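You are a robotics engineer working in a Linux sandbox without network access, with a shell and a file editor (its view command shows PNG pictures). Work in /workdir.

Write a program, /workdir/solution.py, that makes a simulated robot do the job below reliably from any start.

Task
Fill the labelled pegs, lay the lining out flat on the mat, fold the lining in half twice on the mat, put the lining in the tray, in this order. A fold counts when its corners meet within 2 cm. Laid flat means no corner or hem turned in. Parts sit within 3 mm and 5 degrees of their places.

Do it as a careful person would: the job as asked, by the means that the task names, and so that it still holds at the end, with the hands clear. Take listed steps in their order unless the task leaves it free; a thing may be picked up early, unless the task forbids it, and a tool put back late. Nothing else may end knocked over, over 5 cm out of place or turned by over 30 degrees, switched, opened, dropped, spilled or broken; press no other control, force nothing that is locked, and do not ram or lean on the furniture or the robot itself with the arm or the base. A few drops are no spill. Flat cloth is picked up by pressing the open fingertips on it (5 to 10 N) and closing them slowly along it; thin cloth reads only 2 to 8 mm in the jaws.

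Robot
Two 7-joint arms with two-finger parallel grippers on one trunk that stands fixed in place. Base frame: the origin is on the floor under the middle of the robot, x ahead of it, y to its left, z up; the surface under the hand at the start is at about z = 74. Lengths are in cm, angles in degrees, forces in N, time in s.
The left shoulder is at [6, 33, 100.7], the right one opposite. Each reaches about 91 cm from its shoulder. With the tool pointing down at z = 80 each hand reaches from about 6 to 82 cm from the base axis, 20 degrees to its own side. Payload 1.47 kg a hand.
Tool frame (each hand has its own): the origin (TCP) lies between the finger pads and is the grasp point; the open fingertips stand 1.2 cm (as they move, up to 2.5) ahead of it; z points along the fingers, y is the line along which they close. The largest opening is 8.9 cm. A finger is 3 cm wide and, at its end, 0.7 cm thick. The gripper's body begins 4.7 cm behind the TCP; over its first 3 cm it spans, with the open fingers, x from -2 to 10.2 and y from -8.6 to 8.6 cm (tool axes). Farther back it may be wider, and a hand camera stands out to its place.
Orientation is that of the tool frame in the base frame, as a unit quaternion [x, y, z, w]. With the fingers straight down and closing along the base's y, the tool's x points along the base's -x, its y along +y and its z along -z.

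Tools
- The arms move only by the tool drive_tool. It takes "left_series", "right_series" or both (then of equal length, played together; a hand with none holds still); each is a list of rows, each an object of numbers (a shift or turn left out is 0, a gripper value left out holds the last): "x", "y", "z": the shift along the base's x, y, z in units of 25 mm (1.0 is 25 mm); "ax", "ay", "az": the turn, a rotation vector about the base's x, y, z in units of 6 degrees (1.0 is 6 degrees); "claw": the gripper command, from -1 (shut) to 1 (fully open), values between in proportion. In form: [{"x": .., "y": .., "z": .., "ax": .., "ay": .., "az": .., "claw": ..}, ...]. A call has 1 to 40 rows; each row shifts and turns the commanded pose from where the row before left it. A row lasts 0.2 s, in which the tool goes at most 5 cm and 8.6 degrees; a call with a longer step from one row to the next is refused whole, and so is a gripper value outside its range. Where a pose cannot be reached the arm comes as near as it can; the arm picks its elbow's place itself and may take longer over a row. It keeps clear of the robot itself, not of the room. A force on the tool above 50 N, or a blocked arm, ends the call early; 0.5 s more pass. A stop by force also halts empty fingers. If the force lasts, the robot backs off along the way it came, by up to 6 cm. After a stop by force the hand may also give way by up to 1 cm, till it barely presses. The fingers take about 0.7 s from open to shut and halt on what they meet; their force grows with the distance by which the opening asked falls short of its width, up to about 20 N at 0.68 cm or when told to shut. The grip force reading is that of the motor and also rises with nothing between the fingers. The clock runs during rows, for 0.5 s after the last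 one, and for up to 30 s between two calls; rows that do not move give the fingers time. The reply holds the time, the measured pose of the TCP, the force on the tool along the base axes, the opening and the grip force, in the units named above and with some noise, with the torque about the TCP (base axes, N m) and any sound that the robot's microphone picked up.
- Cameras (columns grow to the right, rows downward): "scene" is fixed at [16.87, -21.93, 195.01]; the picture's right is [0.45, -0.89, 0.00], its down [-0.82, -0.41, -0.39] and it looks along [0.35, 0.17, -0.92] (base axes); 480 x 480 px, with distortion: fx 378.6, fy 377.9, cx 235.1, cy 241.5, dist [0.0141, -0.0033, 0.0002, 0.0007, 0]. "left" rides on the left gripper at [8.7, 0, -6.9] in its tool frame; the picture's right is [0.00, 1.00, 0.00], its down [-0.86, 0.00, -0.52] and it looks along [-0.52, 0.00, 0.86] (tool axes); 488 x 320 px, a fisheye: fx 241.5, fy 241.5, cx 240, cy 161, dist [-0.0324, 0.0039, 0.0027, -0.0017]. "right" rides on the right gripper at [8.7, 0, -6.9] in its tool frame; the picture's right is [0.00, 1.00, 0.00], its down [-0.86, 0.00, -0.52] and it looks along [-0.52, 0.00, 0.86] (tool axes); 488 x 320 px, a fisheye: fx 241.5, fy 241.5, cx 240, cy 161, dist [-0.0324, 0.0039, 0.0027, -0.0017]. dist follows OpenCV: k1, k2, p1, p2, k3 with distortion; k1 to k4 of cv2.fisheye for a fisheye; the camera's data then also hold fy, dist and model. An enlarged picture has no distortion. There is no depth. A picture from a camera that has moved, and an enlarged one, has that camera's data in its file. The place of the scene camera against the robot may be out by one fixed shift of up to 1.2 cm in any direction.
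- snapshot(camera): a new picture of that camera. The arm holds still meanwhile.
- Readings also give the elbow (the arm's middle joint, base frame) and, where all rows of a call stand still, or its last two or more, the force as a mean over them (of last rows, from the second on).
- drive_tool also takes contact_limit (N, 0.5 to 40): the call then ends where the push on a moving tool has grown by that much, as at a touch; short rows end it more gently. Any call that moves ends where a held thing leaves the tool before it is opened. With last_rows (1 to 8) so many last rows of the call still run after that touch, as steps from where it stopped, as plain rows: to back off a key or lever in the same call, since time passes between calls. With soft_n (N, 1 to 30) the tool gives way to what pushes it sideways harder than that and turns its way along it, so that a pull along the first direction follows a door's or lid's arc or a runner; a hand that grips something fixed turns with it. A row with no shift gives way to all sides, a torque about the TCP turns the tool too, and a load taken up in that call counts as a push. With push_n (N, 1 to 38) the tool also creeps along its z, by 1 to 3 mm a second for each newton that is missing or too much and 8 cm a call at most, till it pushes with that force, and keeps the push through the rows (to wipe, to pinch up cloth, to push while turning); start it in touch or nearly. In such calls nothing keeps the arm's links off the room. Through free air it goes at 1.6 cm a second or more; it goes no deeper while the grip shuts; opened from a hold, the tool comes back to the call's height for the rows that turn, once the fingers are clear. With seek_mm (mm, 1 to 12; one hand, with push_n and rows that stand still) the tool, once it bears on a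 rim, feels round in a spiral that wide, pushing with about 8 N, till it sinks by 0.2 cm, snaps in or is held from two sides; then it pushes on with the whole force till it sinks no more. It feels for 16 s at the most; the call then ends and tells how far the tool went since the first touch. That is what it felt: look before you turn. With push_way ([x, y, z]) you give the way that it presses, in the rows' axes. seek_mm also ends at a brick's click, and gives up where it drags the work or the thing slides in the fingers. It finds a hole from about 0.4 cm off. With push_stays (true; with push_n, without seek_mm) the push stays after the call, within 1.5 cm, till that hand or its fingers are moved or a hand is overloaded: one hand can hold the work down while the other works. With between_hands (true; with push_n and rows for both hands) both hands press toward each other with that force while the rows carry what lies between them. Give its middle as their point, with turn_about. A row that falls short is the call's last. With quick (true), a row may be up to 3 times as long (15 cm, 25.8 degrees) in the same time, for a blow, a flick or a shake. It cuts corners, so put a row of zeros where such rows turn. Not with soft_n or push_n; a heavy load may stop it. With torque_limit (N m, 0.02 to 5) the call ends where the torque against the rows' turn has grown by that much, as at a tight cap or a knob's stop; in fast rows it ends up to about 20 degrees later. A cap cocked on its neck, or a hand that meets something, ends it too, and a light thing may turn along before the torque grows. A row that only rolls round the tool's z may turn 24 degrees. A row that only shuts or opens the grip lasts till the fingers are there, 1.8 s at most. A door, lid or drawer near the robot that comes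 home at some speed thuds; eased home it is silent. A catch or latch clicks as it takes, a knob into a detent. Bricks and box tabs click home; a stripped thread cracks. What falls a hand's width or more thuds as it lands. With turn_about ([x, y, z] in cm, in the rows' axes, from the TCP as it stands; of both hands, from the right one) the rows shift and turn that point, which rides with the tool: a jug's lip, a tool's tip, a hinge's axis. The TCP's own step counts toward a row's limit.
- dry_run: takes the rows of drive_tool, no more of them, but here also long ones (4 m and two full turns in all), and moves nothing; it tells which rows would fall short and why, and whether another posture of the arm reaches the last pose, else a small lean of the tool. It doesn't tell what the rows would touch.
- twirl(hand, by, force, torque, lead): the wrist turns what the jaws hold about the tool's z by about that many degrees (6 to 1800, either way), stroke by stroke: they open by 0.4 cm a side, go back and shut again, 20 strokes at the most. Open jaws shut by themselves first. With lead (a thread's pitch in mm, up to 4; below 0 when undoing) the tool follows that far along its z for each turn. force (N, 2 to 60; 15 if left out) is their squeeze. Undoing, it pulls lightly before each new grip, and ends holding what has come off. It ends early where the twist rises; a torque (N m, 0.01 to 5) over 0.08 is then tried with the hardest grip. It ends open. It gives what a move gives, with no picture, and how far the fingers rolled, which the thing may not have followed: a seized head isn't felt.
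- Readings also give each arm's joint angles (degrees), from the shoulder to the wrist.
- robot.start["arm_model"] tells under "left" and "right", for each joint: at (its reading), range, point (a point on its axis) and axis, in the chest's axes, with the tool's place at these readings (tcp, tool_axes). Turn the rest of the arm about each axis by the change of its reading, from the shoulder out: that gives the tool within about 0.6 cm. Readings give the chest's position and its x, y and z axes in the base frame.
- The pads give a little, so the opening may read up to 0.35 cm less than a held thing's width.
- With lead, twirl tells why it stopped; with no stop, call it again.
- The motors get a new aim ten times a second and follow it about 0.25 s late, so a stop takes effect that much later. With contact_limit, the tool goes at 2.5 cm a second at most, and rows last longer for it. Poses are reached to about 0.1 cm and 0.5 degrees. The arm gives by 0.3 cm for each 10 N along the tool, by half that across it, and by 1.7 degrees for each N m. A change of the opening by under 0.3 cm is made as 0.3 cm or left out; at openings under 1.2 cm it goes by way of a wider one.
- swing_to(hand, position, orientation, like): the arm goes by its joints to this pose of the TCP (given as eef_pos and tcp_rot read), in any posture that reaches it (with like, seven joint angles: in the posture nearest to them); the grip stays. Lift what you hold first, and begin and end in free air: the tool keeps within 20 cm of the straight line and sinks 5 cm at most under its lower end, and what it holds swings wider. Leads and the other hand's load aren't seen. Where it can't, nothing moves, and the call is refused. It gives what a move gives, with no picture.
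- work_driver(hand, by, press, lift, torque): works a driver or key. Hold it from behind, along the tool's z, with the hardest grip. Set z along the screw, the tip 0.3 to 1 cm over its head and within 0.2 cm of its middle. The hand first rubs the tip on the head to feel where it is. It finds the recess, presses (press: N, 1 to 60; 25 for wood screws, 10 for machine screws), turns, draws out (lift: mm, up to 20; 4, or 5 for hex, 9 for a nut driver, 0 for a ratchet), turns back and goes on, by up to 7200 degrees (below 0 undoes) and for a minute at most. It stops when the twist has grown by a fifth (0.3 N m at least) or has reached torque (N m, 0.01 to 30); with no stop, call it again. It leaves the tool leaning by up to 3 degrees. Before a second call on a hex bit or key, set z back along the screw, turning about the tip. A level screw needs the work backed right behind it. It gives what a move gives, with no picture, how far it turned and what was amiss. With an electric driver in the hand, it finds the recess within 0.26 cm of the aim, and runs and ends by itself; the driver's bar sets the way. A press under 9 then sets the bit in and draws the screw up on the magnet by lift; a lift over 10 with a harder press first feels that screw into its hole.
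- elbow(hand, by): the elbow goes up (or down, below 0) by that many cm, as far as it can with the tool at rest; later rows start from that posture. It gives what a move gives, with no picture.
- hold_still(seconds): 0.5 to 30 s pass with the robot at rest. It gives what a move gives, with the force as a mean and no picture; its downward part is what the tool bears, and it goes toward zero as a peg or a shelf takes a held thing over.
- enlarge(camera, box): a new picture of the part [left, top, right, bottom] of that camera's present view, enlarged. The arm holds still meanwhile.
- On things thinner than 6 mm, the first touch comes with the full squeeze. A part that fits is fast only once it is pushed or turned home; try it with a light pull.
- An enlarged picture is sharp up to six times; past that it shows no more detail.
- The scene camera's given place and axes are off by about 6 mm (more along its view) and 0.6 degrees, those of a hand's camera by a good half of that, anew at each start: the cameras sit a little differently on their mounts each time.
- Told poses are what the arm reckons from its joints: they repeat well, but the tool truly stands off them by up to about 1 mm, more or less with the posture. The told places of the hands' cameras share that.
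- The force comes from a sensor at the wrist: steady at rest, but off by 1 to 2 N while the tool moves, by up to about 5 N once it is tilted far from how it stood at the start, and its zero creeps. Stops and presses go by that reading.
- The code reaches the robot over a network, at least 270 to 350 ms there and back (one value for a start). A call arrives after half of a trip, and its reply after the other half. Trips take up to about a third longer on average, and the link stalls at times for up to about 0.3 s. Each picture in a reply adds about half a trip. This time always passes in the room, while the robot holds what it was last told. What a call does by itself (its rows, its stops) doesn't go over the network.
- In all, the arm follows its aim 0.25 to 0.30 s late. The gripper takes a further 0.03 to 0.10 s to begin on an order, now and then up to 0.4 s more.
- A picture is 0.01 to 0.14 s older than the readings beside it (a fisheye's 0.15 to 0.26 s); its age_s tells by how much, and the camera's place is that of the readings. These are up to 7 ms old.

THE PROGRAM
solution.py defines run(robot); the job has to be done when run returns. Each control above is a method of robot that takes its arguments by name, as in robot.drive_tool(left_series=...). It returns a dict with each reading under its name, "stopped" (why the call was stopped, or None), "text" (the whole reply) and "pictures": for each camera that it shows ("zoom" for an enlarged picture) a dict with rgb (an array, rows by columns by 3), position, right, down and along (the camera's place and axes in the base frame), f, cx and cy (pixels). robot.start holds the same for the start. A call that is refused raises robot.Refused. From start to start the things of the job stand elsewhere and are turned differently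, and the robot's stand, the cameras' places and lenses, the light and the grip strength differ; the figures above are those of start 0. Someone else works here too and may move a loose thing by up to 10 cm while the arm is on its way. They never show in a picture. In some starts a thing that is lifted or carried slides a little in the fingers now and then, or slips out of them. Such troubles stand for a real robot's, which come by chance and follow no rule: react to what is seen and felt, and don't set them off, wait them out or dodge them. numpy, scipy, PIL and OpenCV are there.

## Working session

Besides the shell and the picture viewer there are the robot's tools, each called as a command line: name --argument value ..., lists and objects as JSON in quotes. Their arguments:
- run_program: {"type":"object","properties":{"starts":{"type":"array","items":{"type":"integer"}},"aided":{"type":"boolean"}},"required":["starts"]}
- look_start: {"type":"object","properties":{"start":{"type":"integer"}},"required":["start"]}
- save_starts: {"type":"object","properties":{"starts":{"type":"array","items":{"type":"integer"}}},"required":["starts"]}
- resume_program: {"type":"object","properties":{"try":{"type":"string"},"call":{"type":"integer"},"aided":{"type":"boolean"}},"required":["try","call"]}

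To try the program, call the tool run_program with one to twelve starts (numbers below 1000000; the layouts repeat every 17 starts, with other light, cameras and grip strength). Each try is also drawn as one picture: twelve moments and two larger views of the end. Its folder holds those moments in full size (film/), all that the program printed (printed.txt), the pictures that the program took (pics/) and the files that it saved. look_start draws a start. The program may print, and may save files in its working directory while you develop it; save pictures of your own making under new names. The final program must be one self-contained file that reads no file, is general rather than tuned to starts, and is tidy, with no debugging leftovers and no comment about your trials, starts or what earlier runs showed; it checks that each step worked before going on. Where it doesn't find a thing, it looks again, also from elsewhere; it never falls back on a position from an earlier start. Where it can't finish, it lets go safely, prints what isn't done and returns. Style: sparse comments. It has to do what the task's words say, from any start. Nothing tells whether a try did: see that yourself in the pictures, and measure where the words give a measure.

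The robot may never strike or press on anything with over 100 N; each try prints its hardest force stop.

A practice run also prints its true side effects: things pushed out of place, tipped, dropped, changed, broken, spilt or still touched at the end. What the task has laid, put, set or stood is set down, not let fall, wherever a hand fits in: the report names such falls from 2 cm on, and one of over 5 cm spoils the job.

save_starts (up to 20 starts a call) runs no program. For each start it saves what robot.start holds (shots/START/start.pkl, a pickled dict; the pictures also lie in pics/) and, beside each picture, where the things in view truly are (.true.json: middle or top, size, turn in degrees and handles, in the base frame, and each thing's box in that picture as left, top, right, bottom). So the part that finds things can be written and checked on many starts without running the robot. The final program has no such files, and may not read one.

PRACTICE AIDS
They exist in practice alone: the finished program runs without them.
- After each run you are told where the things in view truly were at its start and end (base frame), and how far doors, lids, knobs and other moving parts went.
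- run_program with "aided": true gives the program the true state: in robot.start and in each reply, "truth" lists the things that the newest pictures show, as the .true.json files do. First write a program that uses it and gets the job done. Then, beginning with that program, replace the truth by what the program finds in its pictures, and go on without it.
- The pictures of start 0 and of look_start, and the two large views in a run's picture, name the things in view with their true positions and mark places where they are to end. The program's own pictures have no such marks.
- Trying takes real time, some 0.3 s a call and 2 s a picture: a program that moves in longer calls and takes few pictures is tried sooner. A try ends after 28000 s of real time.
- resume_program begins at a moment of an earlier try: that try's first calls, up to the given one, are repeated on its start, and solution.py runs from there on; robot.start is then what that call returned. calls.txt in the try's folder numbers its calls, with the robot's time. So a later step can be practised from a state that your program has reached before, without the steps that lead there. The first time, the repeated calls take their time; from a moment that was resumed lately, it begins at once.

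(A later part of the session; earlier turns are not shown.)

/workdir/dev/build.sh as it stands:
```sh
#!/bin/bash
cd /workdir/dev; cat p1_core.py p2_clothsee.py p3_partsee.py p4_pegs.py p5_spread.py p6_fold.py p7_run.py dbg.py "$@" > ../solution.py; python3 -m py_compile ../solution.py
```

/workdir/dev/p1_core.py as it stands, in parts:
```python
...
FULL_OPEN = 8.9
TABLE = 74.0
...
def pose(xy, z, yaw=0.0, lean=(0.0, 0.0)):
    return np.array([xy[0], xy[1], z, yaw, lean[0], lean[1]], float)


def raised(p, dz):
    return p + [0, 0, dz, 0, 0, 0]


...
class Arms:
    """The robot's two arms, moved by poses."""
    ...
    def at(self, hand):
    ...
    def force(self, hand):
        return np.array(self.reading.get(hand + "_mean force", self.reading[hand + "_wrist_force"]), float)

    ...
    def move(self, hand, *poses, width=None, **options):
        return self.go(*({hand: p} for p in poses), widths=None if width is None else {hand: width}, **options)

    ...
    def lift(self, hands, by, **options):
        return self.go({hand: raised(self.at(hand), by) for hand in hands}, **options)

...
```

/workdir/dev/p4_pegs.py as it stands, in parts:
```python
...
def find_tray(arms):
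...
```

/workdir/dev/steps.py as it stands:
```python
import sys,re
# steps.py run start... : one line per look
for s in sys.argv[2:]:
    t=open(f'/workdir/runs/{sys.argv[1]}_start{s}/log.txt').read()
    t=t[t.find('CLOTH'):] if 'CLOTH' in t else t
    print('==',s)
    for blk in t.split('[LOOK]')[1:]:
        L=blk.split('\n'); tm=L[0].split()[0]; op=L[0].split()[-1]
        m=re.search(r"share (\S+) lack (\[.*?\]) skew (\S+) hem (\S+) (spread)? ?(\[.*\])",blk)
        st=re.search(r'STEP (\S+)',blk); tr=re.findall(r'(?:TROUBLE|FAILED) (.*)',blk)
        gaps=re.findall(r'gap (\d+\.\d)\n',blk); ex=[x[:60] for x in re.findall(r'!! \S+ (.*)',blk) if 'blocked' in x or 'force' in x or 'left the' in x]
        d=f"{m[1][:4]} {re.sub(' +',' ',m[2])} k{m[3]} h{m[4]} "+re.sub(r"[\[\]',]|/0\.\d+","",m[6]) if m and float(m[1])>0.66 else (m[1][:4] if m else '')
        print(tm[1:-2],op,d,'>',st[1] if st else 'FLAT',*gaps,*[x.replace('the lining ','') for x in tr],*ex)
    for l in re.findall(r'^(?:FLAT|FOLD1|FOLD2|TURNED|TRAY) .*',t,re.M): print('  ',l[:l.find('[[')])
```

```bash
cd /workdir; python3 dev/steps.py 074 62 77 55 73 71 70 67 78 74 75 76 68 | cut -c1-400
```

```text
== 62
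209 0.23 0.25 > open 28.6 26.5
319 0.88 0.89 [2.3 0.9 0. 0.5] k-1.1 h2.3 -1.6/71 -1.2/71 +0.1/96 +0.2/85 > comb
363 0.82 0.83 [7. 0. 2.7 0.1] k-0.6 h1.7 +0.7/91 -1.9/53 -0.5/93 +0.2/90 > stretch
380 0.99 0.97 [0. 0.3 0.8 0.6] k0.0 h0.4 +0.4/90 +0.3/89 +0.2/91 +0.2/91 > FLAT
721 0.26 0.28 > open
753 0.26 0.27 > open 34.9 28.7
863 0.54 0.52 > open 42.2
954 0.34 0.32 > open 44.2 is not in the fingers
   FLAT t 454.7 gaps [39.4, 39.2, 32.5, 31.9, 51.0, 50.7] open 1.0 top 75.1 
   FOLD1 t 482.2 gaps [39.4, 39.5, 0.6, 1.2, 39.6, 39.3] open 0.5 top 75.5 
   FOLD2 t 551.8 gaps [1.1, 1.5, 0.9, 0.8, 1.4, 1.4] open 0.26 top 76.5 
== 77
290 0.3 0.30 > open 35.8 30.5
386 0.78 0.80 [7.2 0. 3.8 0.4] k-2.1 h2.3 -0.1/107 +0.1/91 +0.1/93 -1.0/78 > comb
429 0.8 0.77 [ 3.4 0. 10.3 1.2] k-4.5 h0.6 +0.1/93 -0.8/85 +0.1/97 +0.1/95 > stretch
445 0.77 0.74 [ 1.7 0. 10.8 3.3] k-0.7 h1.0 +0.3/82 -0.5/89 +0.3/89 +0.1/95 > stretch
462 0.78 0.78 [ 0.4 0. 10.6 2.6] k-0.7 h0.9 +0.3/82 +0.5/88 +0.1/91 +0.1/95 > stretch
478 0.8 0.78 [ 0.5 0. 11.1 2.7] k-0.9 h0.7 +0.3/82 +0.5/85 +0.1/92 +0.2/96 > turn
503 0.7 0.64 > turn
528 0.8 0.78 [7.4 8.2 0. 1. ] k-2.7 h2.3 +0.1/98 +0.2/93 +0.1/92 +0.3/87 > comb
577 0.76 0.76 [6.4 6.5 6. 0. ] k0.2 h1.0 +0.1/92 +0.1/98 +0.4/97 +0.2/91 > stretch
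594 0.83 0.86 [4.1 0. 0.7 2.4] k-4.1 h1.5 +0.1/92 -0.4/86 +0.1/95 -0.8/75 > stretch
611 0.98 0.98 [0. 0.4 0.5 0.6] k1.0 h0.3 +0.2/88 +0.2/96 +0.2/91 +0.5/81 > FLAT
958 0.26 0.26 > open
   FLAT t 686.3 gaps [39.7, 39.3, 32.7, 32.6, 51.1, 51.4] open 0.98 top 74.5 
   FOLD1 t 713.2 gaps [39.7, 39.8, 0.6, 0.3, 39.9, 39.6] open 0.51 top 75.1 
   FOLD2 t 791.4 gaps [0.8, 0.3, 0.5, 0.5, 0.7, 0.5] open 0.26 top 75.6 
== 55
307 0.27 0.28 > open 36.1 32.0
410 0.8 0.8 [3.2 0. 5.2 0.3] k-2.7 h1.6 -0.3/92 +0.4/87 -0.1/109 +0.3/79 > comb
457 0.69 0.66 [ 6.4 0. 12.6 0.7] k-3.3 h1.8 +0.1/91 -2.3/59 -0.1/132 +0.1/91 > stretch
473 0.68 0.68 [ 4.3 0. 10. 2.7] k-0.5 h2.8 +0.1/83 -1.5/72 -0.4/157 +0.1/91 > stretch
490 0.84 0.83 [0. 0.7 7.8 1.1] k1.4 h1.0 +0.2/82 +0.3/87 -0.1/98 +0.0/92 > stretch
505 0.92 0.91 [0. 0.3 5.3 0.2] k-4.3 h0.3 +0.0/88 +0.3/86 +0.3/99 +0.2/88 > stretch
521 0.86 0.86 [0. 1.2 5.4 1.5] k0.5 h1.2 +0.5/82 +0.3/87 +0.4/91 +0.2/91 > turn
545 0.73 0.65 > turn
570 0.86 0.83 [4.5 6.5 0. 1.5] k-4.0 h1.9 +0.5/92 +0.4/83 +0.1/92 +0.2/89 > stretch
587 0.85 0.86 [5.2 1.5 0. 1.6] k0.3 h1.2 +0.8/82 +0.3/87 +0.6/81 +0.2/91 > stretch
603 0.91 0.88 [5.2 1.4 0. 0.7] k-4.4 h1.4 +0.2/99 +0.3/85 +0.5/83 +0.3/88 > stretch
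618 0.9 0.86 [4.5 1.3 0. 1.9] k1.6 h0.9 -0.1/103 +0.3/87 +0.5/81 +0.4/90 > comb
662 0.82 0.82 [5.2 0.5 6.2 0. ] k0.2 h0.3 +0.1/92 +0.1/94 +0.4/86 +0.2/91 > stretch
679 0.93 0.94 [1.9 0. 0. 0.3] k-3.7 h1.0 +0.1/95 -0.6/77 +0.1/89 +0.6/83 > stretch
696 1.0 0.97 [0.3 0.3 0. 0.5] k0.2 h0.2 +0.2/91 +0.1/88 +0.1/89 +0.4/89 > FLAT
   FLAT t 742.8 gaps [39.7, 39.4, 32.5, 32.7, 51.1, 51.4] open 1.0 top 74.6 
   FOLD1 t 770.0 gaps [39.8, 39.4, 1.0, 0.3, 39.7, 39.5] open 0.5 top 75.7 
   FOLD2 t 847.7 gaps [1.1, 0.6, 1.0, 0.4, 1.4, 0.4] open 0.26 top 76.7 
   TRAY t 1058.7 gaps [0.5, 0.3, 0.3, 0.3, 0.5, 0.3] open 0.25 top 76.1 
== 73
226 0.26 0.26 > open 24.5 22.5
342 0.57 0.60 > open 41.3 24.5
455 0.7 0.73 [0.5 8.6 0. 6.6] k3.1 h4.5 -1.4/75 +0.3/94 -1.2/56 +0.5/86 > widen
474 0.74 0.72 [0. 7.5 1.9 6.9] k1.7 h5.0 -0.8/87 +0.3/91 -1.7/50 +0.5/86 > turn
504 0.79 0.79 [0. 8.4 0. 5.3] k-1.1 h2.4 +0.4/91 -0.6/64 +0.5/88 +0.3/92 > widen
522 0.82 0.83 [0. 5.2 0.1 5.3] k-1.8 h3.3 +0.5/90 -1.2/46 +0.4/89 +0.3/93 > turn
556 0.74 0.71 [ 0.7 11. -4.3 8.6] k4.6 h2.9 -0.6/59 +0.5/90 -5.4/30 -0.1/111 > widen
574 0.83 0.80 [-0.3 7.4 -3.4 7.8] k0.4 h2.8 -0.3/68 +0.3/89 +0.4/88 -0.1/111 > comb
622 0.86 0.84 [-2.9 6.1 -0. 7.6] k0.1 h1.4 +0.2/90 -0.8/87 -2.3/63 +0.3/94 > turn
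647 0.87 0.84 [-0.2 8.6 -0.1 3.4] k1.6 h0.3 -0.2/96 +0.1/95 +0.3/92 +0.2/88 > stretch
662 0.92 0.89 [-0.5 3. 0. 3.9] k-1.9 h0.6 -0.4/93 -1.0/81 +0.2/91 +0.3/88 > stretch
683 0.94 0.93 [0.4 3. 0.1 0. ] k-2.0 h0.9 +0.4/90 -0.4/89 +0.2/92 +0.2/86 > stretch
699 1.0 0.97 [1.2 0.5 0. 0.3] k-0.8 h0.7 +0.2/92 +0.2/91 +0.2/90 +0.1/87 > stretch
716 1.0 0.98 [0.4 0.6 0. 0.4] k-0.5 h0.3 +0.2/91 +0.2/92 +0.2/90 +0.1/88 > FLAT
   FLAT t 763.0 gaps [39.2, 39.4, 32.4, 32.6, 51.2, 50.8] open 1.0 top 74.8 
   FOLD1 t 790.4 gaps [39.2, 39.4, 0.4, 1.0, 39.5, 39.1] open 0.5 top 75.6 
   FOLD2 t 880.8 gaps [0.9, 0.2, 0.4, 0.7, 0.5, 0.6] open 0.26 top 76.8 
   TRAY t 1110.5 gaps [0.8, 0.3, 0.6, 0.7, 0.4, 0.8] open 0.26 top 76.3 
== 71
195 0.28 0.29 > open 46.2 28.0
301 0.89 0.89 [1.3 0. 3. 1.2] k1.6 h1.0 +0.4/89 +0.1/92 -0.6/95 -0.6/110 > comb
354 0.8 0.8 [ 6.2 -0.5 6.8 0.2] k0.2 h0.6 +0.2/92 +0.5/85 -1.0/80 +0.0/95 > stretch
370 0.75 0.74 [ 6.4 -0.4 6.5 1.9] k-4.0 h1.3 +0.2/92 -1.3/71 -0.8/84 +0.4/78 > stretch
385 0.95 0.95 [ 1.1 -0.7 0.8 0.3] k-0.9 h0.6 +0.3/90 -0.5/91 +0.2/95 +0.3/81 > 1
415 0.97 0.96 [-0.4 0.1 0.7 0.3] k-1.0 h0.6 +0.4/90 +0.3/89 +0.4/93 +0.3/82 > FLAT
711 0.27 0.27 > open
741 0.3 0.31 > open 30.6
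824 0.29 0.30 > open 42.6 32.7
923 0.69 0.69 [10.8 0.7 5.4 -1.4] k-2.8 h2.1 -1.4/95 -0.4/125 -0.2/114 -0.7/95 > comb
   FLAT t 462.1 gaps [39.1, 39.7, 31.4, 32.4, 51.1, 50.3] open 0.97 top 75.4 
   FOLD1 t 488.7 gaps [39.5, 39.8, 0.4, 0.7, 40.0, 39.3] open 0.51 top 75.2 
   FOLD2 t 553.4 gaps [0.9, 0.5, 0.4, 0.6, 0.6, 0.7] open 0.27 top 76.0 
== 70
266 0.28 0.27 > open 39.3 21.9
368 0.66 0.65 > widen
383 0.66 0.68 [ 0.6 7.8 1.6 10.4] k-1.1 h2.6 -0.1/81 -0.1/130 +0.1/95 +0.5/90 > turn
407 0.7 0.67 [ 1.9 12.8 0. 9.4] k0.3 h1.7 -0.2/126 +0.1/96 +0.3/93 +0.1/87 > widen
421 0.76 0.73 [3.3 6.4 0. 8.6] k-1.0 h1.9 -0.1/131 +0.3/87 +0.4/91 +0.2/87 > comb
473 0.75 0.75 [9.6 2.4 2.9 0. ] k-2.7 h3.1 +0.3/92 -7.8/24 -1.2/81 +0.1/89 > stretch
490 0.94 0.97 [0.5 0.2 0.6 0. ] k-1.1 h1.3 +0.5/91 -1.3/71 +0.7/85 +0.0/90 > stretch
505 1.0 0.98 [0.3 0.3 0. 0.6] k1.4 h0.3 +0.4/89 +0.6/84 +0.5/85 +0.0/90 > FLAT
860 0.26 0.25 > open
890 0.28 0.27 > open is not in the fingers stopped in row 2 (left hand): the held thing left the tool; 
924 0.28 0.27 > open 33.1 30.8
   FLAT t 574.4 gaps [39.4, 39.2, 32.0, 32.3, 50.3, 51.2] open 0.99 top 74.8 
   FOLD1 t 606.2 gaps [39.6, 39.2, 0.5, 1.1, 39.0, 39.8] open 0.5 top 75.7 
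   FOLD2 t 676.4 gaps [1.1, 0.5, 0.7, 1.0, 0.9, 1.0] open 0.26 top 76.8 
== 67
375 0.24 0.24 > open the lining's tail is out of reach
432 0.22 0.22 > open 34.7 is not in the fingers
528 0.44 0.47 > open is not in the fingers
588 0.28 0.28 > open is not in the fingers
620 0.28 0.28 > open is not in the fingers
654 0.27 0.28 > open 44.0 23.6
763 0.69 0.75 [1.3 7.3 2. 5.4] k-0.2 h2.3 -0.2/84 -1.2/90 +0.1/95 +0.4/84 > widen
777 0.71 0.76 [0.1 5.8 5.2 5. ] k-1.0 h1.0 -0.2/82 -1.4/85 +0.1/99 +0.5/84 > comb
821 0.71 0.71 [-0. 7.5 5.5 7. ] k-2.3 h1.7 +0.1/91 -3.3/54 -0.4/97 +0.3/92 > stretch
837 0.74 0.73 [-4. 6.8 3.3 8.4] k3.5 h2.9 -0.6/65 -2.1/74 -1.5/68 +0.0/95 > turn
867 0.77 0.75 [ 0. 15.6 0.8 3. ] k-0.1 h1.1 -1.7/80 +0.2/100 +0.1/96 +0.2/90 > stretch
884 0.9 0.89 [-0.3 7. -0.2 0.8] k3.3 h0.3 -1.6/82 +0.2/97 +0.2/91 +0.2/88 > stretch
902 0.88 0.89 [ 0. 6.8 -0.2 1. ] k3.2 h0.6 -1.7/80 +0.1/94 +0.3/92 +0.2/88 > stretch
918 0.88 0.89 [-0.1 6.6 -0. 1.1] k3.2 h0.7 -1.7/80 +0.1/94 +0.4/91 +0.2/88 > comb
== 78
204 0.24 0.23 > open 35.3 24.9
306 0.68 0.72 [6. 0.4 8.9 0.6] k0.2 h1.4 -0.9/90 -0.2/139 +0.3/88 -1.3/82 > comb
348 0.84 0.89 [6.6 0.2 1.4 0. ] k-0.3 h1.1 +0.3/93 +0.2/96 -0.9/86 +0.3/91 > stretch
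365 0.99 0.98 [0. 0.1 0.4 0.9] k0.3 h0.4 +0.2/92 +0.1/91 +0.4/88 +0.4/91 > FLAT
769 0.26 0.27 > open
811 0.26 0.26 > open
836 0.19 0.20 > open 28.8 30.9
939 0.61 0.60 > open 43.4 21.9
   FLAT t 437.4 gaps [38.9, 39.5, 31.8, 32.3, 50.8, 50.6] open 0.99 top 74.9 
   FOLD1 t 464.5 gaps [39.2, 39.5, 0.2, 1.1, 39.6, 39.1] open 0.5 top 75.6 
   FOLD2 t 537.6 gaps [0.5, 1.0, 0.2, 0.6, 1.0, 0.5] open 0.26 top 75.8 
== 74
253 0.25 0.26 > open 42.0 30.5
357 0.39 0.36 > open is not in the fingers
384 0.38 0.35 > open 40.1 22.6
489 0.63 0.66 [ 2.4 12.2 0.5 6.9] k-0.4 h3.7 +0.2/93 -0.2/87 +0.3/85 -1.3/96 > widen
503 0.68 0.71 [1.4 6. 2.4 8.8] k2.4 h2.4 +0.1/93 +0.4/88 -0.8/80 -1.3/98 > comb
552 0.79 0.77 [0. 6.5 1.8 7.6] k1.0 h2.2 +0.1/92 -0.9/89 -0.5/62 +0.6/91 > stretch
569 0.8 0.82 [0.4 6.5 0. 6.2] k2.8 h2.2 +0.2/87 +0.6/95 -0.3/73 +0.2/92 > stretch
584 0.83 0.80 [-3.1 8.7 1.5 7.2] k4.9 h3.9 +0.2/87 +0.4/102 -4.9/31 +0.3/92 > turn
610 0.88 0.85 [-0.7 8. 0.3 1.8] k-2.8 h1.5 -0.2/114 -1.1/65 +0.2/97 +0.2/88 > stretch
625 0.97 0.94 [ 0.5 0.8 -0.1 1.2] k-0.6 h0.9 -0.2/117 +0.6/83 +0.5/89 +0.3/89 > stretch
640 0.98 0.94 [0.5 0.9 0. 0.7] k-0.2 h0.7 -0.3/120 +0.7/83 +0.4/89 +0.2/88 > stretch
654 0.98 0.96 [0.2 0.6 0. 0.4] k-0.3 h0.6 -0.3/120 +0.5/85 +0.5/89 +0.2/89 > 0 stopped in row 2 (left hand): the force on the tool passed i
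682 0.89 0.95 [0.1 0.7 0.2 0. ] k2.8 h0.9 -1.3/105 +0.2/88 +0.4/90 +0.3/88 > stretch
698 0.95 0.95 [0.6 0.3 0. 1.2] k2.4 h1.1 -3.0/85 +0.2/88 +0.7/84 +0.3/88 > wipe
724 0.98 0.97 [0. 1.2 0.1 0.4] k-0.1 h0.9 +0.2/95 +0.3/87 +0.6/85 +0.2/89 > stretch
739 0.98 0.97 [0.5 0. 0.2 0.5] k0.6 h0.6 +0.1/96 +0.3/88 +0.5/86 +0.3/88 > FLAT
   FLAT t 784.4 gaps [39.3, 39.3, 32.1, 32.4, 50.6, 51.1] open 0.98 top 74.8 
   FOLD1 t 811.9 gaps [38.5, 39.5, 0.4, 1.2, 39.6, 38.4] open 0.49 top 75.6 
   FOLD2 t 889.2 gaps [1.0, 0.8, 0.5, 0.6, 0.9, 1.1] open 0.25 top 76.7 
   TRAY t 1086.2 gaps [0.7, 0.9, 0.5, 0.4, 1.1, 0.5] open 0.26 top 76.2 
== 75
192 0.26 0.28 > open 41.5 34.8
288 0.79 0.79 [9.9 0. 1.2 2.1] k-4.8 h2.5 +0.1/92 +0.2/89 +0.2/89 +0.7/81 > align
306 0.92 0.93 [1.3 0.4 0.1 0. ] k-2.0 h1.2 -0.2/120 -1.4/69 +0.1/89 +0.7/81 > stretch
321 0.97 0.95 [ 0.3 -0. 0.4 0.3] k-0.6 h0.9 -0.1/121 +0.3/87 +0.1/89 +0.6/82 > stretch
336 0.98 0.94 [ 1. 0.6 -0. 0.3] k-0.8 h0.8 -0.0/119 +0.2/91 +0.1/89 +0.5/83 > stretch
350 0.98 0.95 [ 0.8 0.6 -0.1 0.3] k-0.4 h0.5 -0.0/121 +0.2/89 +0.1/89 +0.5/85 > 0
377 0.62 0.65 > turn
411 0.61 0.58 > turn is too narrow to be turned
415 0.61 0.58 > turn is too narrow to be turned
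418 0.61 0.58 > turn is too narrow to be turned
421 0.61 0.58 > open 45.2 24.6
526 0.71 0.74 [0. 7.1 3.6 5.6] k6.6 h4.1 +0.6/82 +0.1/97 +0.4/82 -0.0/94 > comb
574 0.73 0.72 [-0.1 7.6 3. 7.1] k1.9 h3.3 +0.3/87 -1.4/100 -9.0/23 +0.1/91 > stretch
589 0.72 0.75 [3.7 5.5 3.2 5.8] k4.1 h3.6 +0.4/87 +0.7/102 -4.6/34 +0.1/92 > turn
620 0.72 0.7 [-1.1 11.9 0. 9.9] k-2.1 h3.5 -0.9/98 -3.7/37 +0.1/92 +0.3/89 > stretch
636 0.82 0.79 [0.3 5.6 0. 8.1] k-3.4 h1.9 -0.6/110 +0.7/79 +0.3/93 +0.3/88 > stretch
651 0.86 0.84 [0.8 5.8 0. 4.7] k-2.1 h0.9 -0.3/107 +0.8/79 +0.3/94 +0.2/86 > stretch
666 0.89 0.88 [0.3 3.5 0. 4.5] k-1.4 h1.0 -0.6/97 +0.6/84 +0.1/94 +0.2/87 > comb
715 0.81 0.81 [5.6 0.2 5.6 0. ] k-1.4 h1.5 +0.2/91 -0.7/83 +0.4/91 +0.2/88 > stretch
732 1.0 0.97 [-0. 0.6 0.6 0.7] k0.7 h0.3 +0.4/87 +0.4/91 +0.1/93 +0.2/88 > FLAT
   FLAT t 778.4 gaps [39.2, 39.3, 32.1, 32.3, 50.7, 50.8] open 1.0 top 75.1 
   FOLD1 t 804.7 gaps [39.5, 39.5, 0.5, 0.8, 39.4, 39.6] open 0.51 top 75.5 
   FOLD2 t 877.3 gaps [0.7, 1.7, 1.3, 0.6, 1.2, 1.4] open 0.26 top 76.5 
== 76
195 0.26 0.26 > open 28.6 is not in the fingers
278 0.4 0.41 > open 44.0
350 0.7 0.67 [15.9 -2.5 1.8 2.7] k8.7 h4.7 +0.7/85 -0.2/133 +0.7/82 +0.1/92 > align
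370 0.74 0.70 [12.3 -1.1 0.7 3.3] k9.1 h5.1 +0.6/86 -0.1/144 +0.5/85 +0.1/91 > comb
414 0.58 0.6 > stretch
431 0.66 0.68 [6.6 5.8 0. 4.4] k-1.2 h4.0 +0.4/91 -0.1/156 +0.8/80 -1.3/64 > stretch
448 0.84 0.84 [3.5 0.1 0. 0.6] k4.3 h4.9 +0.6/86 -0.1/163 +0.5/83 +0.0/87 > stretch
463 0.8 0.81 [4.9 2.1 0. 1. ] k-1.1 h3.3 +0.5/88 -0.9/140 +0.6/83 +0.5/77 > turn
490 0.69 0.64 > turn
519 0.69 0.66 [ 0. 9.4 2.1 11.8] k-3.2 h2.3 +0.3/90 +0.5/80 +0.4/90 -0.4/128 > comb
569 0.78 0.81 [0.8 4.4 4.1 0.1] k-1.3 h3.7 +0.2/91 -1.8/66 -0.9/108 +0.1/95 > stretch
586 0.8 0.82 [7.4 5.3 0.6 0.1] k-7.7 h3.8 +0.2/91 -4.5/36 +0.6/84 +0.1/94 > stretch
603 0.97 0.96 [0. 0.2 0.4 1.1] k2.0 h0.4 +0.5/86 +0.1/93 +0.4/84 +0.1/95 > FLAT
911 0.26 0.26 > open
940 0.26 0.26 > open 31.2
   FLAT t 650.2 gaps [38.8, 38.9, 32.1, 32.3, 49.8, 51.1] open 0.97 top 74.8 
   FOLD1 t 681.8 gaps [39.2, 39.4, 0.4, 0.5, 39.3, 39.3] open 0.49 top 75.6 
   FOLD2 t 758.4 gaps [0.4, 0.7, 0.4, 0.5, 0.8, 0.5] open 0.26 top 76.2 
== 68
208 0.24 0.25 > open is not in the fingers stopped in row 2 (left hand): the held thing left the tool; 
265 0.35 0.35 > open 35.5 26.6
362 0.47 0.48 > open 42.6 25.1
457 0.67 0.68 [8.8 7.3 1.4 6.7] k3.0 h2.5 -0.9/74 +0.1/94 +0.4/87 +0.3/89 > comb
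506 0.66 0.62 > align
524 0.73 0.74 [2. 5.7 0.3 9.3] k2.1 h2.1 +0.3/94 -0.4/105 -4.3/41 +0.2/92 > turn
555 0.73 0.68 [-1.7 10.8 0.5 10.9] k-3.0 h2.0 -0.2/110 -1.9/59 +0.2/91 +0.3/88 > turn
589 0.66 0.61 > stretch
607 0.75 0.76 [1.1 6.6 1.2 5.7] k4.4 h2.4 -0.4/91 +0.2/94 +0.5/85 -0.2/111 > stretch
623 0.68 0.69 [1.9 9.2 5.8 5. ] k0.3 h2.0 -0.3/96 +0.2/79 +0.3/92 +0.4/95 > stretch
639 0.74 0.75 [0.6 6.2 2.6 5.6] k0.3 h1.7 -0.3/98 +0.4/85 +0.2/88 -0.1/105 > comb
689 0.92 0.86 [-3.3 7. -2.4 8. ] k-0.4 h0.7 -1.1/87 -0.9/83 -1.0/82 +0.2/93 > turn
714 0.96 0.94 [0. 4.7 0. 0.4] k0.4 h0.6 +0.2/90 +0.6/89 +0.2/91 +0.2/91 > stretch
730 0.98 0.97 [0.8 0.5 0. 0.7] k-0.5 h0.4 +0.1/93 +0.4/88 +0.2/89 +0.2/90 > FLAT
   FLAT t 775.4 gaps [39.4, 39.4, 32.7, 31.8, 50.9, 50.9] open 0.98 top 74.8 
   FOLD1 t 802.5 gaps [39.5, 39.6, 0.4, 0.3, 39.6, 39.5] open 0.51 top 75.3 
   FOLD2 t 874.7 gaps [0.5, 0.6, 0.2, 0.2, 0.5, 0.5] open 0.26 top 75.8 
   TRAY t 1103.2 gaps [0.4, 0.7, 0.5, 0.6, 0.9, 0.3] open 0.26 top 76.5 
```

```bash
cd /workdir; for s in 62 77 55 73 78 75; do echo "== $s"; awk '/^FOLD2/{f=1} f' runs/074_start$s/log.txt | awk '/^ANEW/{exit} {print}' | grep -E '^tray at|pushed|!!' | sed -E 's/\[\[.*\]\] [0-9.]+$//' | cut -c1-200; done
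```

```text
== 62
tray at [ 41.6 -42.3] 0.0 goal [ 40.1 -14. ] []
[pushed] t586.1 r846 r[  43.8  -49.3   76.1 -270.2] F[-1.1 -0.1 -0.7] w8.9/0.1 
tray at [ 41.5 -35.2] -0.8 goal [ 40.1 -14. ] []
[pushed] t611.9 r867 r[  43.9  -44.8   76.2 -270.4] F[-0.9 -0.2 -0.7] w8.9/0.0 
tray at [ 41.3 -31. ] 0.0 goal [ 40.1 -14. ] []
[pushed] t638.5 r888 r[  43.5  -38.3   76.2 -270.1] F[-0.8 -0.1 -0.9] w8.9/0.0 
tray at [ 41.1 -24.1] -1.0 goal [ 40.1 -14. ] []
[pushed] t663.6 r909 r[  43.3  -33.6   76.2 -270.2] F[-0.6  0.4 -1. ] w8.9/0.1 
tray at [ 40.9 -19.9] -0.6 goal [ 41.6 -42.2] []
[pushed] t688.6 r937 r[ 43.9 -18.1  76.3 -89.6] F[-0.9  0.2 -0.9] w8.9/0.1 
tray at [ 41.1 -32.7] 0.0 goal [ 41.6 -42.2] []
[pushed] t707.1 r957 r[ 44.2 -26.6  76.3 -90. ] F[-0.6 -0.1 -1. ] w8.9/0.0 
tray at [ 41.6 -42.1] 0.0 goal [ 41.6 -42.2] []
== 77
tray at [ 41.1 -32.6] 0.0 goal [ 39.5 -14. ] []
[pushed] t828.8 r1410 r[  43.   -38.6   76.3 -270.3] F[-0.1 -0.1  0.2] w8.89/0.2 
tray at [ 40.6 -24.7] 0.0 goal [ 39.5 -14. ] []
[pushed] t854.9 r1437 r[  42.7  -31.8   76.2 -270.4] F[ 0.3  0.2 -0.1] w8.89/0.1 
tray at [ 40.5 -18.5] 0.0 goal [ 39.5 -14. ] []
[pushed] t879.6 r1456 r[  42.5  -29.6   76.3 -270.2] F[0.3 0.5 0.3] w8.89/0.1 
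tray at [ 40.5 -15.6] 0.0 goal [ 39.5 -14. ] []
[pushed] t910.5 r1480 r[  42.2  -29.4   76.2 -270.3] F[-0.1  0.1  0.4] w8.89/0.1 
tray at [ 40.1 -14.9] -0.8 goal [ 41.  -32.7] []
[pushed] t941.4 r1515 r[ 43.7 -17.3  76.3 -90.2] F[0.  0.  0.1] w8.89/0.0 
tray at [ 40.7 -33.2] 0.0 goal [ 41.  -32.7] []
== 55
tray at [ 41.8 -32.4] 0.0 goal [ 40.3 -14. ] []
[pushed] t879.8 r1449 r[  44.   -43.1   76.1 -270.2] F[-0.2  0.4  0.3] w8.89/0.1 
tray at [ 41.7 -29. ] -0.8 goal [ 40.3 -14. ] []
[pushed] t906.9 r1472 r[  43.4  -33.4   76.2 -270.2] F[-0.1  0.2  0.8] w8.89/0.0 
tray at [ 41.1 -19.6] -1.0 goal [ 40.3 -14. ] []
[pushed] t932.5 r1492 r[  43.1  -29.2   76.4 -270.6] F[0.1 0.3 0.5] w8.89/0.0 
tray at [ 40.9 -15.2] -1.0 goal [ 40.3 -14. ] []
tray at [ 41.  -15.2] -0.9 goal [ 41.8 -32.4] []
[pushed] t1029.3 r1664 r[ 44.1 -12.2  76.2 -89.5] F[-0.7  0.5  0.4] w8.89/0.0 
tray at [ 41.6 -27.1] 0.0 goal [ 41.8 -32.4] []
[pushed] t1046.1 r1678 r[ 44.5 -16.9  76.3 -89.7] F[-0.7  0.2  0.6] w8.89/0.1 
tray at [ 41.8 -32.4] 0.0 goal [ 41.8 -32.4] []
== 73
tray at [ 41.4 -41.8] 0.0 goal [ 39.9 -14. ] []
[pushed] t922.3 r1677 r[  42.7  -33.3   76.2 -270.2] F[ 0.6 -0.3 -0.1] w8.88/0.1 
tray at [ 40.8 -18.7] 0.0 goal [ 39.9 -14. ] []
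[pushed] t947.5 r1697 r[  42.6  -29.5   76.1 -270. ] F[ 0.6 -0.1 -0.2] w8.88/0.0 
tray at [ 40.5 -14.1] 0.0 goal [ 39.9 -14. ] []
tray at [ 40.6 -14.1] -0.6 goal [ 41.4 -41.9] []
[pushed] t1053.6 r1876 r[ 43.5 -10.4  76.3 -89.7] F[ 0.7 -0.5  0.3] w8.88/0.1 
tray at [ 40.8 -24.7] 0.0 goal [ 41.4 -41.9] []
[pushed] t1069.7 r1894 r[ 43.9 -16.1  76.2 -90. ] F[ 0.6 -0.4 -0.3] w8.88/0.0 
tray at [ 41.1 -30.4] 0.0 goal [ 41.4 -41.9] []
[pushed] t1088.5 r1914 r[ 44.1 -26.4  76.1 -90. ] F[ 1.  -0.1  0.2] w8.88/0.1 
tray at [ 41.5 -41.5] 0.0 goal [ 41.4 -41.9] []
== 78
tray at [ 41.  -42.1] 0.0 goal [ 39.5 -14. ] []
[pushed] t572.7 r902 r[  43.1  -45.8   76.1 -270.5] F[ 0.1 -0.2  0.4] w8.88/0.0 
tray at [ 40.9 -31.3] -0.7 goal [ 39.5 -14. ] []
[pushed] t603.5 r936 r[  42.4  -29.4   76.2 -269.6] F[ 0.3 -0.1  0.2] w8.88/0.1 
tray at [ 40.1 -14. ] -0.5 goal [ 39.5 -14. ] []
tray at [ 40.1 -13.9] 0.0 goal [ 41. -42.] []
[pushed] t702.2 r1188 r[ 43.   -3.   76.2 -89.8] F[0.4 0.  0.3] w8.88/0.0 
tray at [ 40.5 -18.2] 0.0 goal [ 41. -42.] []
[pushed] t717.6 r1216 r[ 43.3  -7.7  76.3 -89.8] F[0.  0.1 0.3] w8.88/0.0 
tray at [ 40.5 -22.2] 0.6 goal [ 41. -42.] []
[pushed] t734.6 r1244 r[ 43.4 -16.1  76.2 -89.9] F[-0.1  0.1  0. ] w8.88/0.1 
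tray at [ 40.7 -30.7] 0.5 goal [ 41. -42.] []
[pushed] t751.6 r1278 r[ 43.7 -24.5  76.3 -89.4] F[-0.5 -0.2  0.2] w8.88/0.1 
== 75
tray at [ 40.9 -41.8] 0.0 goal [ 39.3 -14. ] []
[pushed] t923.3 r1781 r[  41.8  -29.4   76.2 -269.8] F[ 0.1  0.3 -0.2] w8.88/0.0 
tray at [ 40.1 -14. ] 0.0 goal [ 39.3 -14. ] []
tray at [ 40. -14.] 0.0 goal [ 40.8 -41.8] []
[pushed] t1022.5 r1977 r[ 42.9  -1.5  76.2 -90.2] F[ 0.3 -0.1 -0.3] w8.88/0.0 
tray at [ 40.3 -17.5] 0.0 goal [ 40.8 -41.8] []
[pushed] t1045.0 r2017 r[ 43.5 -21.7  76.2 -89.7] F[-0.1 -0.1 -0.3] w8.88/0.0 
tray at [ 40.2 -36.1] 0.0 goal [ 40.8 -41.8] []
[pushed] t1059.7 r2031 r[ 43.3 -24.2  76.3 -89.7] F[-0.2 -0.1 -0.3] w8.88/0.1 
tray at [ 40.3 -38.4] 0.0 goal [ 40.8 -41.8] []
[pushed] t1074.8 r2046 r[ 43.4 -27.4  76.3 -89.5] F[ 0.   0.2 -0.2] w8.88/0.0 
```

```bash
cd /workdir/dev; cat p3_partsee.py
```

```text
# ---------------------------------------------------------------- seeing the parts, the pegs and the board

DECK, PEG_TOP, PEG_RING = TABLE + 2.8, TABLE + 5.0, 1.3
FAR_LIMIT = 58.5
PARTS = {"black": dict(name="roll of webbing", radius=2.8, height=2.5, core=0.875),
         "teal": dict(name="roll of binding", radius=2.6, height=2.0, core=0.875),
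         "red": dict(name="spool of thread", radius=1.7, height=5.0, core=1.7)}


class Plan:
    """A picture redrawn as seen from straight above, on one level, with its colours sorted."""

    def __init__(self, picture, middle, half, z, cell=0.1, light=135):
        self.picture, self.z, self.cell = picture, z, cell
        ticks = np.arange(-half, half + cell / 2, cell)
        self.grid = np.stack(np.meshgrid(middle[0] + ticks, middle[1] + ticks, indexing="ij"), -1)
        image = self.sample(self.grid)
        hue, sat, val = hsv_of(image)
        self.masks = dict(white=image.min(-1) > light,
                          red=((hue > 330) | (hue < 10)) & (sat > 0.42) & (val > 0.15),
                          teal=(hue > 170) & (hue < 205) & (sat > 0.42),
                          black=(sat < 0.3) & (val > 0.02) & (val < 0.4),
                          green=(hue > 120) & (hue < 175) & (sat > 0.18),
                          blue=(hue > 208) & (hue < 250) & (sat > 0.28),
                          wood=(hue > 12) & (hue < 42) & (sat > 0.18) & (sat < 0.56) & (val > 0.36))
        self.near = self.grid[..., 0] < FAR_LIMIT

    def sample(self, points):
        spots = project(self.picture, np.dstack([points, np.full(points.shape[:2], self.z)])).astype(np.float32)
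        return cv2.remap(self.picture["image"], spots[..., 0], spots[..., 1], cv2.INTER_LINEAR)

    def share(self, colour, inner, outer):
        """For each place, how much of a ring round it has this colour."""
        ticks = np.arange(-round(outer / self.cell), round(outer / self.cell) + 1) * self.cell
        radius = np.hypot(*np.meshgrid(ticks, ticks))
        ring = ((radius >= inner) & (radius <= outer)).astype(np.float32)
        return cv2.filter2D(self.masks[colour].astype(np.float32), -1, ring / ring.sum(),
                            borderType=cv2.BORDER_CONSTANT)

    def best(self, score, least):
        score = score * self.near
        return self.grid[np.unravel_index(score.argmax(), score.shape)] if score.max() > least else None

    def circle(self, middle, radius):
        """The middle of the bright circle's outer edge, found from a guess."""
        ways = heading(np.arange(0, 360, 6)).T
        for span in (0.4, 0.25):
            radii = radius + np.linspace(-span, span, 41)
            light = self.sample(middle + ways[:, None] * radii[None, :, None]).min(-1)
            fall = -ndimage.gaussian_filter1d(light, 2.5, axis=1, order=1)
            clear = fall.max(1) > 0.5 * np.percentile(fall.max(1), 75)
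            edge = (middle + ways * radii[fall.argmax(1), None])[clear]
            if len(edge) < 12:
                break
            fit = optimize.least_squares(lambda c: np.linalg.norm(edge - c[:2], axis=1) - c[2], [*middle, radius],
                                         loss="cauchy", f_scale=0.03).x
            middle, radius = fit[:2], fit[2]
        return middle

    def blobs(self, colour, least):
        """The points of each patch of this colour that covers so many square cm, the largest first."""
        mask = ndimage.binary_opening(self.masks[colour] & self.near, iterations=max(1, round(0.3 / self.cell)))
        labels, _ = ndimage.label(mask)
        counts = np.bincount(labels[mask], minlength=2)
        return [self.grid[labels == k] for k in np.argsort(-counts) if counts[k] * self.cell ** 2 > least]


def box_round(points):
    """Middle, direction of the long side, and the two sides of the smallest box round these points."""
    middle, sides, angle = cv2.minAreaRect(points.astype(np.float32))
    return np.array(middle), angle + (90.0 if sides[0] < sides[1] else 0.0), max(sides), min(sides)


def find_top(picture, colour, near, half, top, light=135):
    """The middle of an upright part's top face, which is taken to be at this height."""
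    plan = Plan(picture, near, half + 3, top, light=light)
    score = 1 - plan.share("white", 0, 0.3)
    if colour == "red":
        score *= plan.share("white", 0.75, 1.45) * (1 - plan.share("white", 2.1, 2.7))
    else:
        score *= np.minimum(plan.share("white", 0.55, 0.85) * 1.6, 1) * plan.share(colour, 1.2, 2.1)
    middle = plan.best(score, 0.7 if colour == "red" else 0.4)
    return None if middle is None else plan.circle(middle, PARTS[colour]["core"])


def find_part(picture, colour, near, half, floor):
    """A part's place and, for a spool on its side, the direction of its axis."""
    middle = find_top(picture, colour, near, half, floor + PARTS[colour]["height"])
    if middle is not None:
        return dict(xy=middle, axis=None)
    thread = Plan(picture, near, half + 3, floor + 2.1).blobs("red", 8) if colour == "red" else []
    return dict(xy=thread[0].mean(0), axis=box_round(thread[0])[1]) if thread else None


def find_peg(picture, colour, near, half):
    """The foot of the empty peg on the disc of this colour."""
    plan = Plan(picture, near, half + 2.5, DECK)
    score = plan.share(colour, 0.5, 1.0) * plan.share("blue", 1.5, 2.3) ** 2
    middle = plan.best(score, 0.25)
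    return None if middle is None else plan.circle(middle, PEG_RING)


def under(picture):
    return on_level(picture, np.array([243.0, 110.0]), TABLE)[:2]


class Tray:
    """The tray and its empty pegs in one picture. Its own x runs from its middle towards the pegs."""

    def __init__(self, picture):
        patches = Plan(picture, under(picture), 32, DECK, 0.2).blobs("blue", 10)
        boxes = [box_round(np.vstack(patches[:count + 1])) for count in range(len(patches))]
        boxes = [box for box in boxes if abs(box[2] - 30) < 2.5 and abs(box[3] - 25) < 2.5]
        if not boxes:
            raise Failed("the tray is not in view")
        self.middle, yaw = boxes[0][:2]
        self.yaw = wrap(yaw, 180)
        self.axes = np.array([heading(self.yaw), heading(self.yaw + 90)])
        self.well = self.place(-3.8, 0)
        self.pegs = {}
        for colour, size in PARTS.items():
            xy = find_top(picture, colour, self.place(11.3, 0), 10, DECK + size["height"])
            if xy is None or min(length(xy - self.place(11.3, y)) for y in (-8.25, 0, 8.25)) > 0.9:
                self.pegs[colour] = find_peg(picture, colour, self.place(11.3, 0), 10)

    def place(self, x, y):
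        return self.middle + np.array([x, y]) @ self.axes

    def level(self, points):
        """The height of what lies under these points."""
        x, y = np.moveaxis((points - self.middle) @ self.axes.T, -1, 0)
        return np.where((abs(x) < 15.2) & (abs(y) < 12.7) & ((abs(x + 3.8) > 10.4) | (abs(y) > 11.8)), DECK, TABLE + 0.6)
```

```bash
cd /workdir; ls runs/074_start62; awk '$0 ~ /5[6-9][0-9]\./' runs/074_start62/calls.txt | cut -c1-260 | head -20; grep -n "" runs/074_start62/calls.txt | sed -n '1,3p' | cut -c1-200
```

```text
calls.txt
film
film.png
log.txt
pics
printed.txt
solution.py
222 563.4 s drive_tool
223 563.8 s snapshot
224 569.4 s drive_tool
225 569.7 s snapshot
226 578.2 s drive_tool
227 580.9 s drive_tool
228 586.1 s drive_tool
229 587.8 s drive_tool
230 596.1 s drive_tool
231 596.5 s snapshot
1:1 2.8 s drive_tool
2:2 3.1 s snapshot
3:3 4.7 s drive_tool
```

View /workdir/runs/074_start55/film.png

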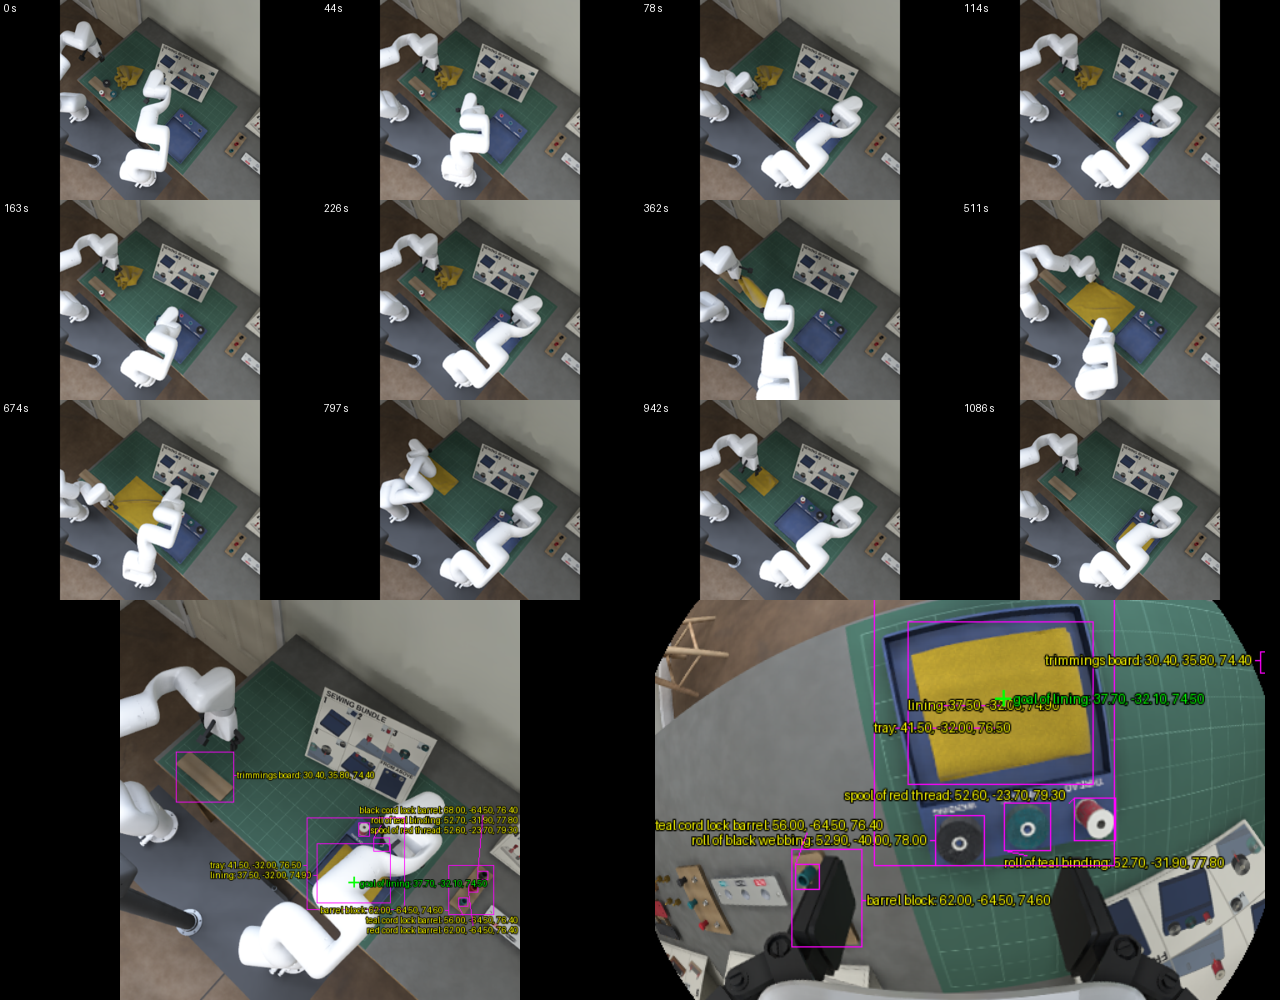

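```bash
cd /workdir/dev; cat > e45.py <<'EOF'
def run(robot):
    arms = Arms(robot)
    tray = find_tray(arms)
    place = tray.middle
    for goal, opts, step in ((place + [-1.5, 18], dict(), 1.0), (place, dict(contact_limit=25), 0.5), (place + [-1.5, 18], dict(contact_limit=12), 0.5), (place, dict(), 1.0)):
        tray = find_tray(arms)
        side = np.sign(goal[1] - tray.middle[1])
        start, end, clear = (pose(middle + [2.7, -side * (14 + gap)], TABLE + 2.2, -180 - 90 * side)
                             for middle, gap in ((tray.middle, 2.5), (goal, 0), (goal, 1.5)))
        arms.move("right", raised(start, 14), raised(start, 4), width=FULL_OPEN)
        arms.move("right", start, step=0.5, contact_limit=4)
        for k in (0.33, 0.66, 1):
            r = arms.move("right", start + k * (end - start), step=step, **opts)
            print(opts, r['stopped'], arms.at('right')[:3], arms.force('right'), r['right_torque'])
        arms.move("right", clear)
        arms.lift(["right"], 14)
    print(find_tray(arms).middle, place)
EOF
./build.sh e45.py
```

```text
(no output)
```

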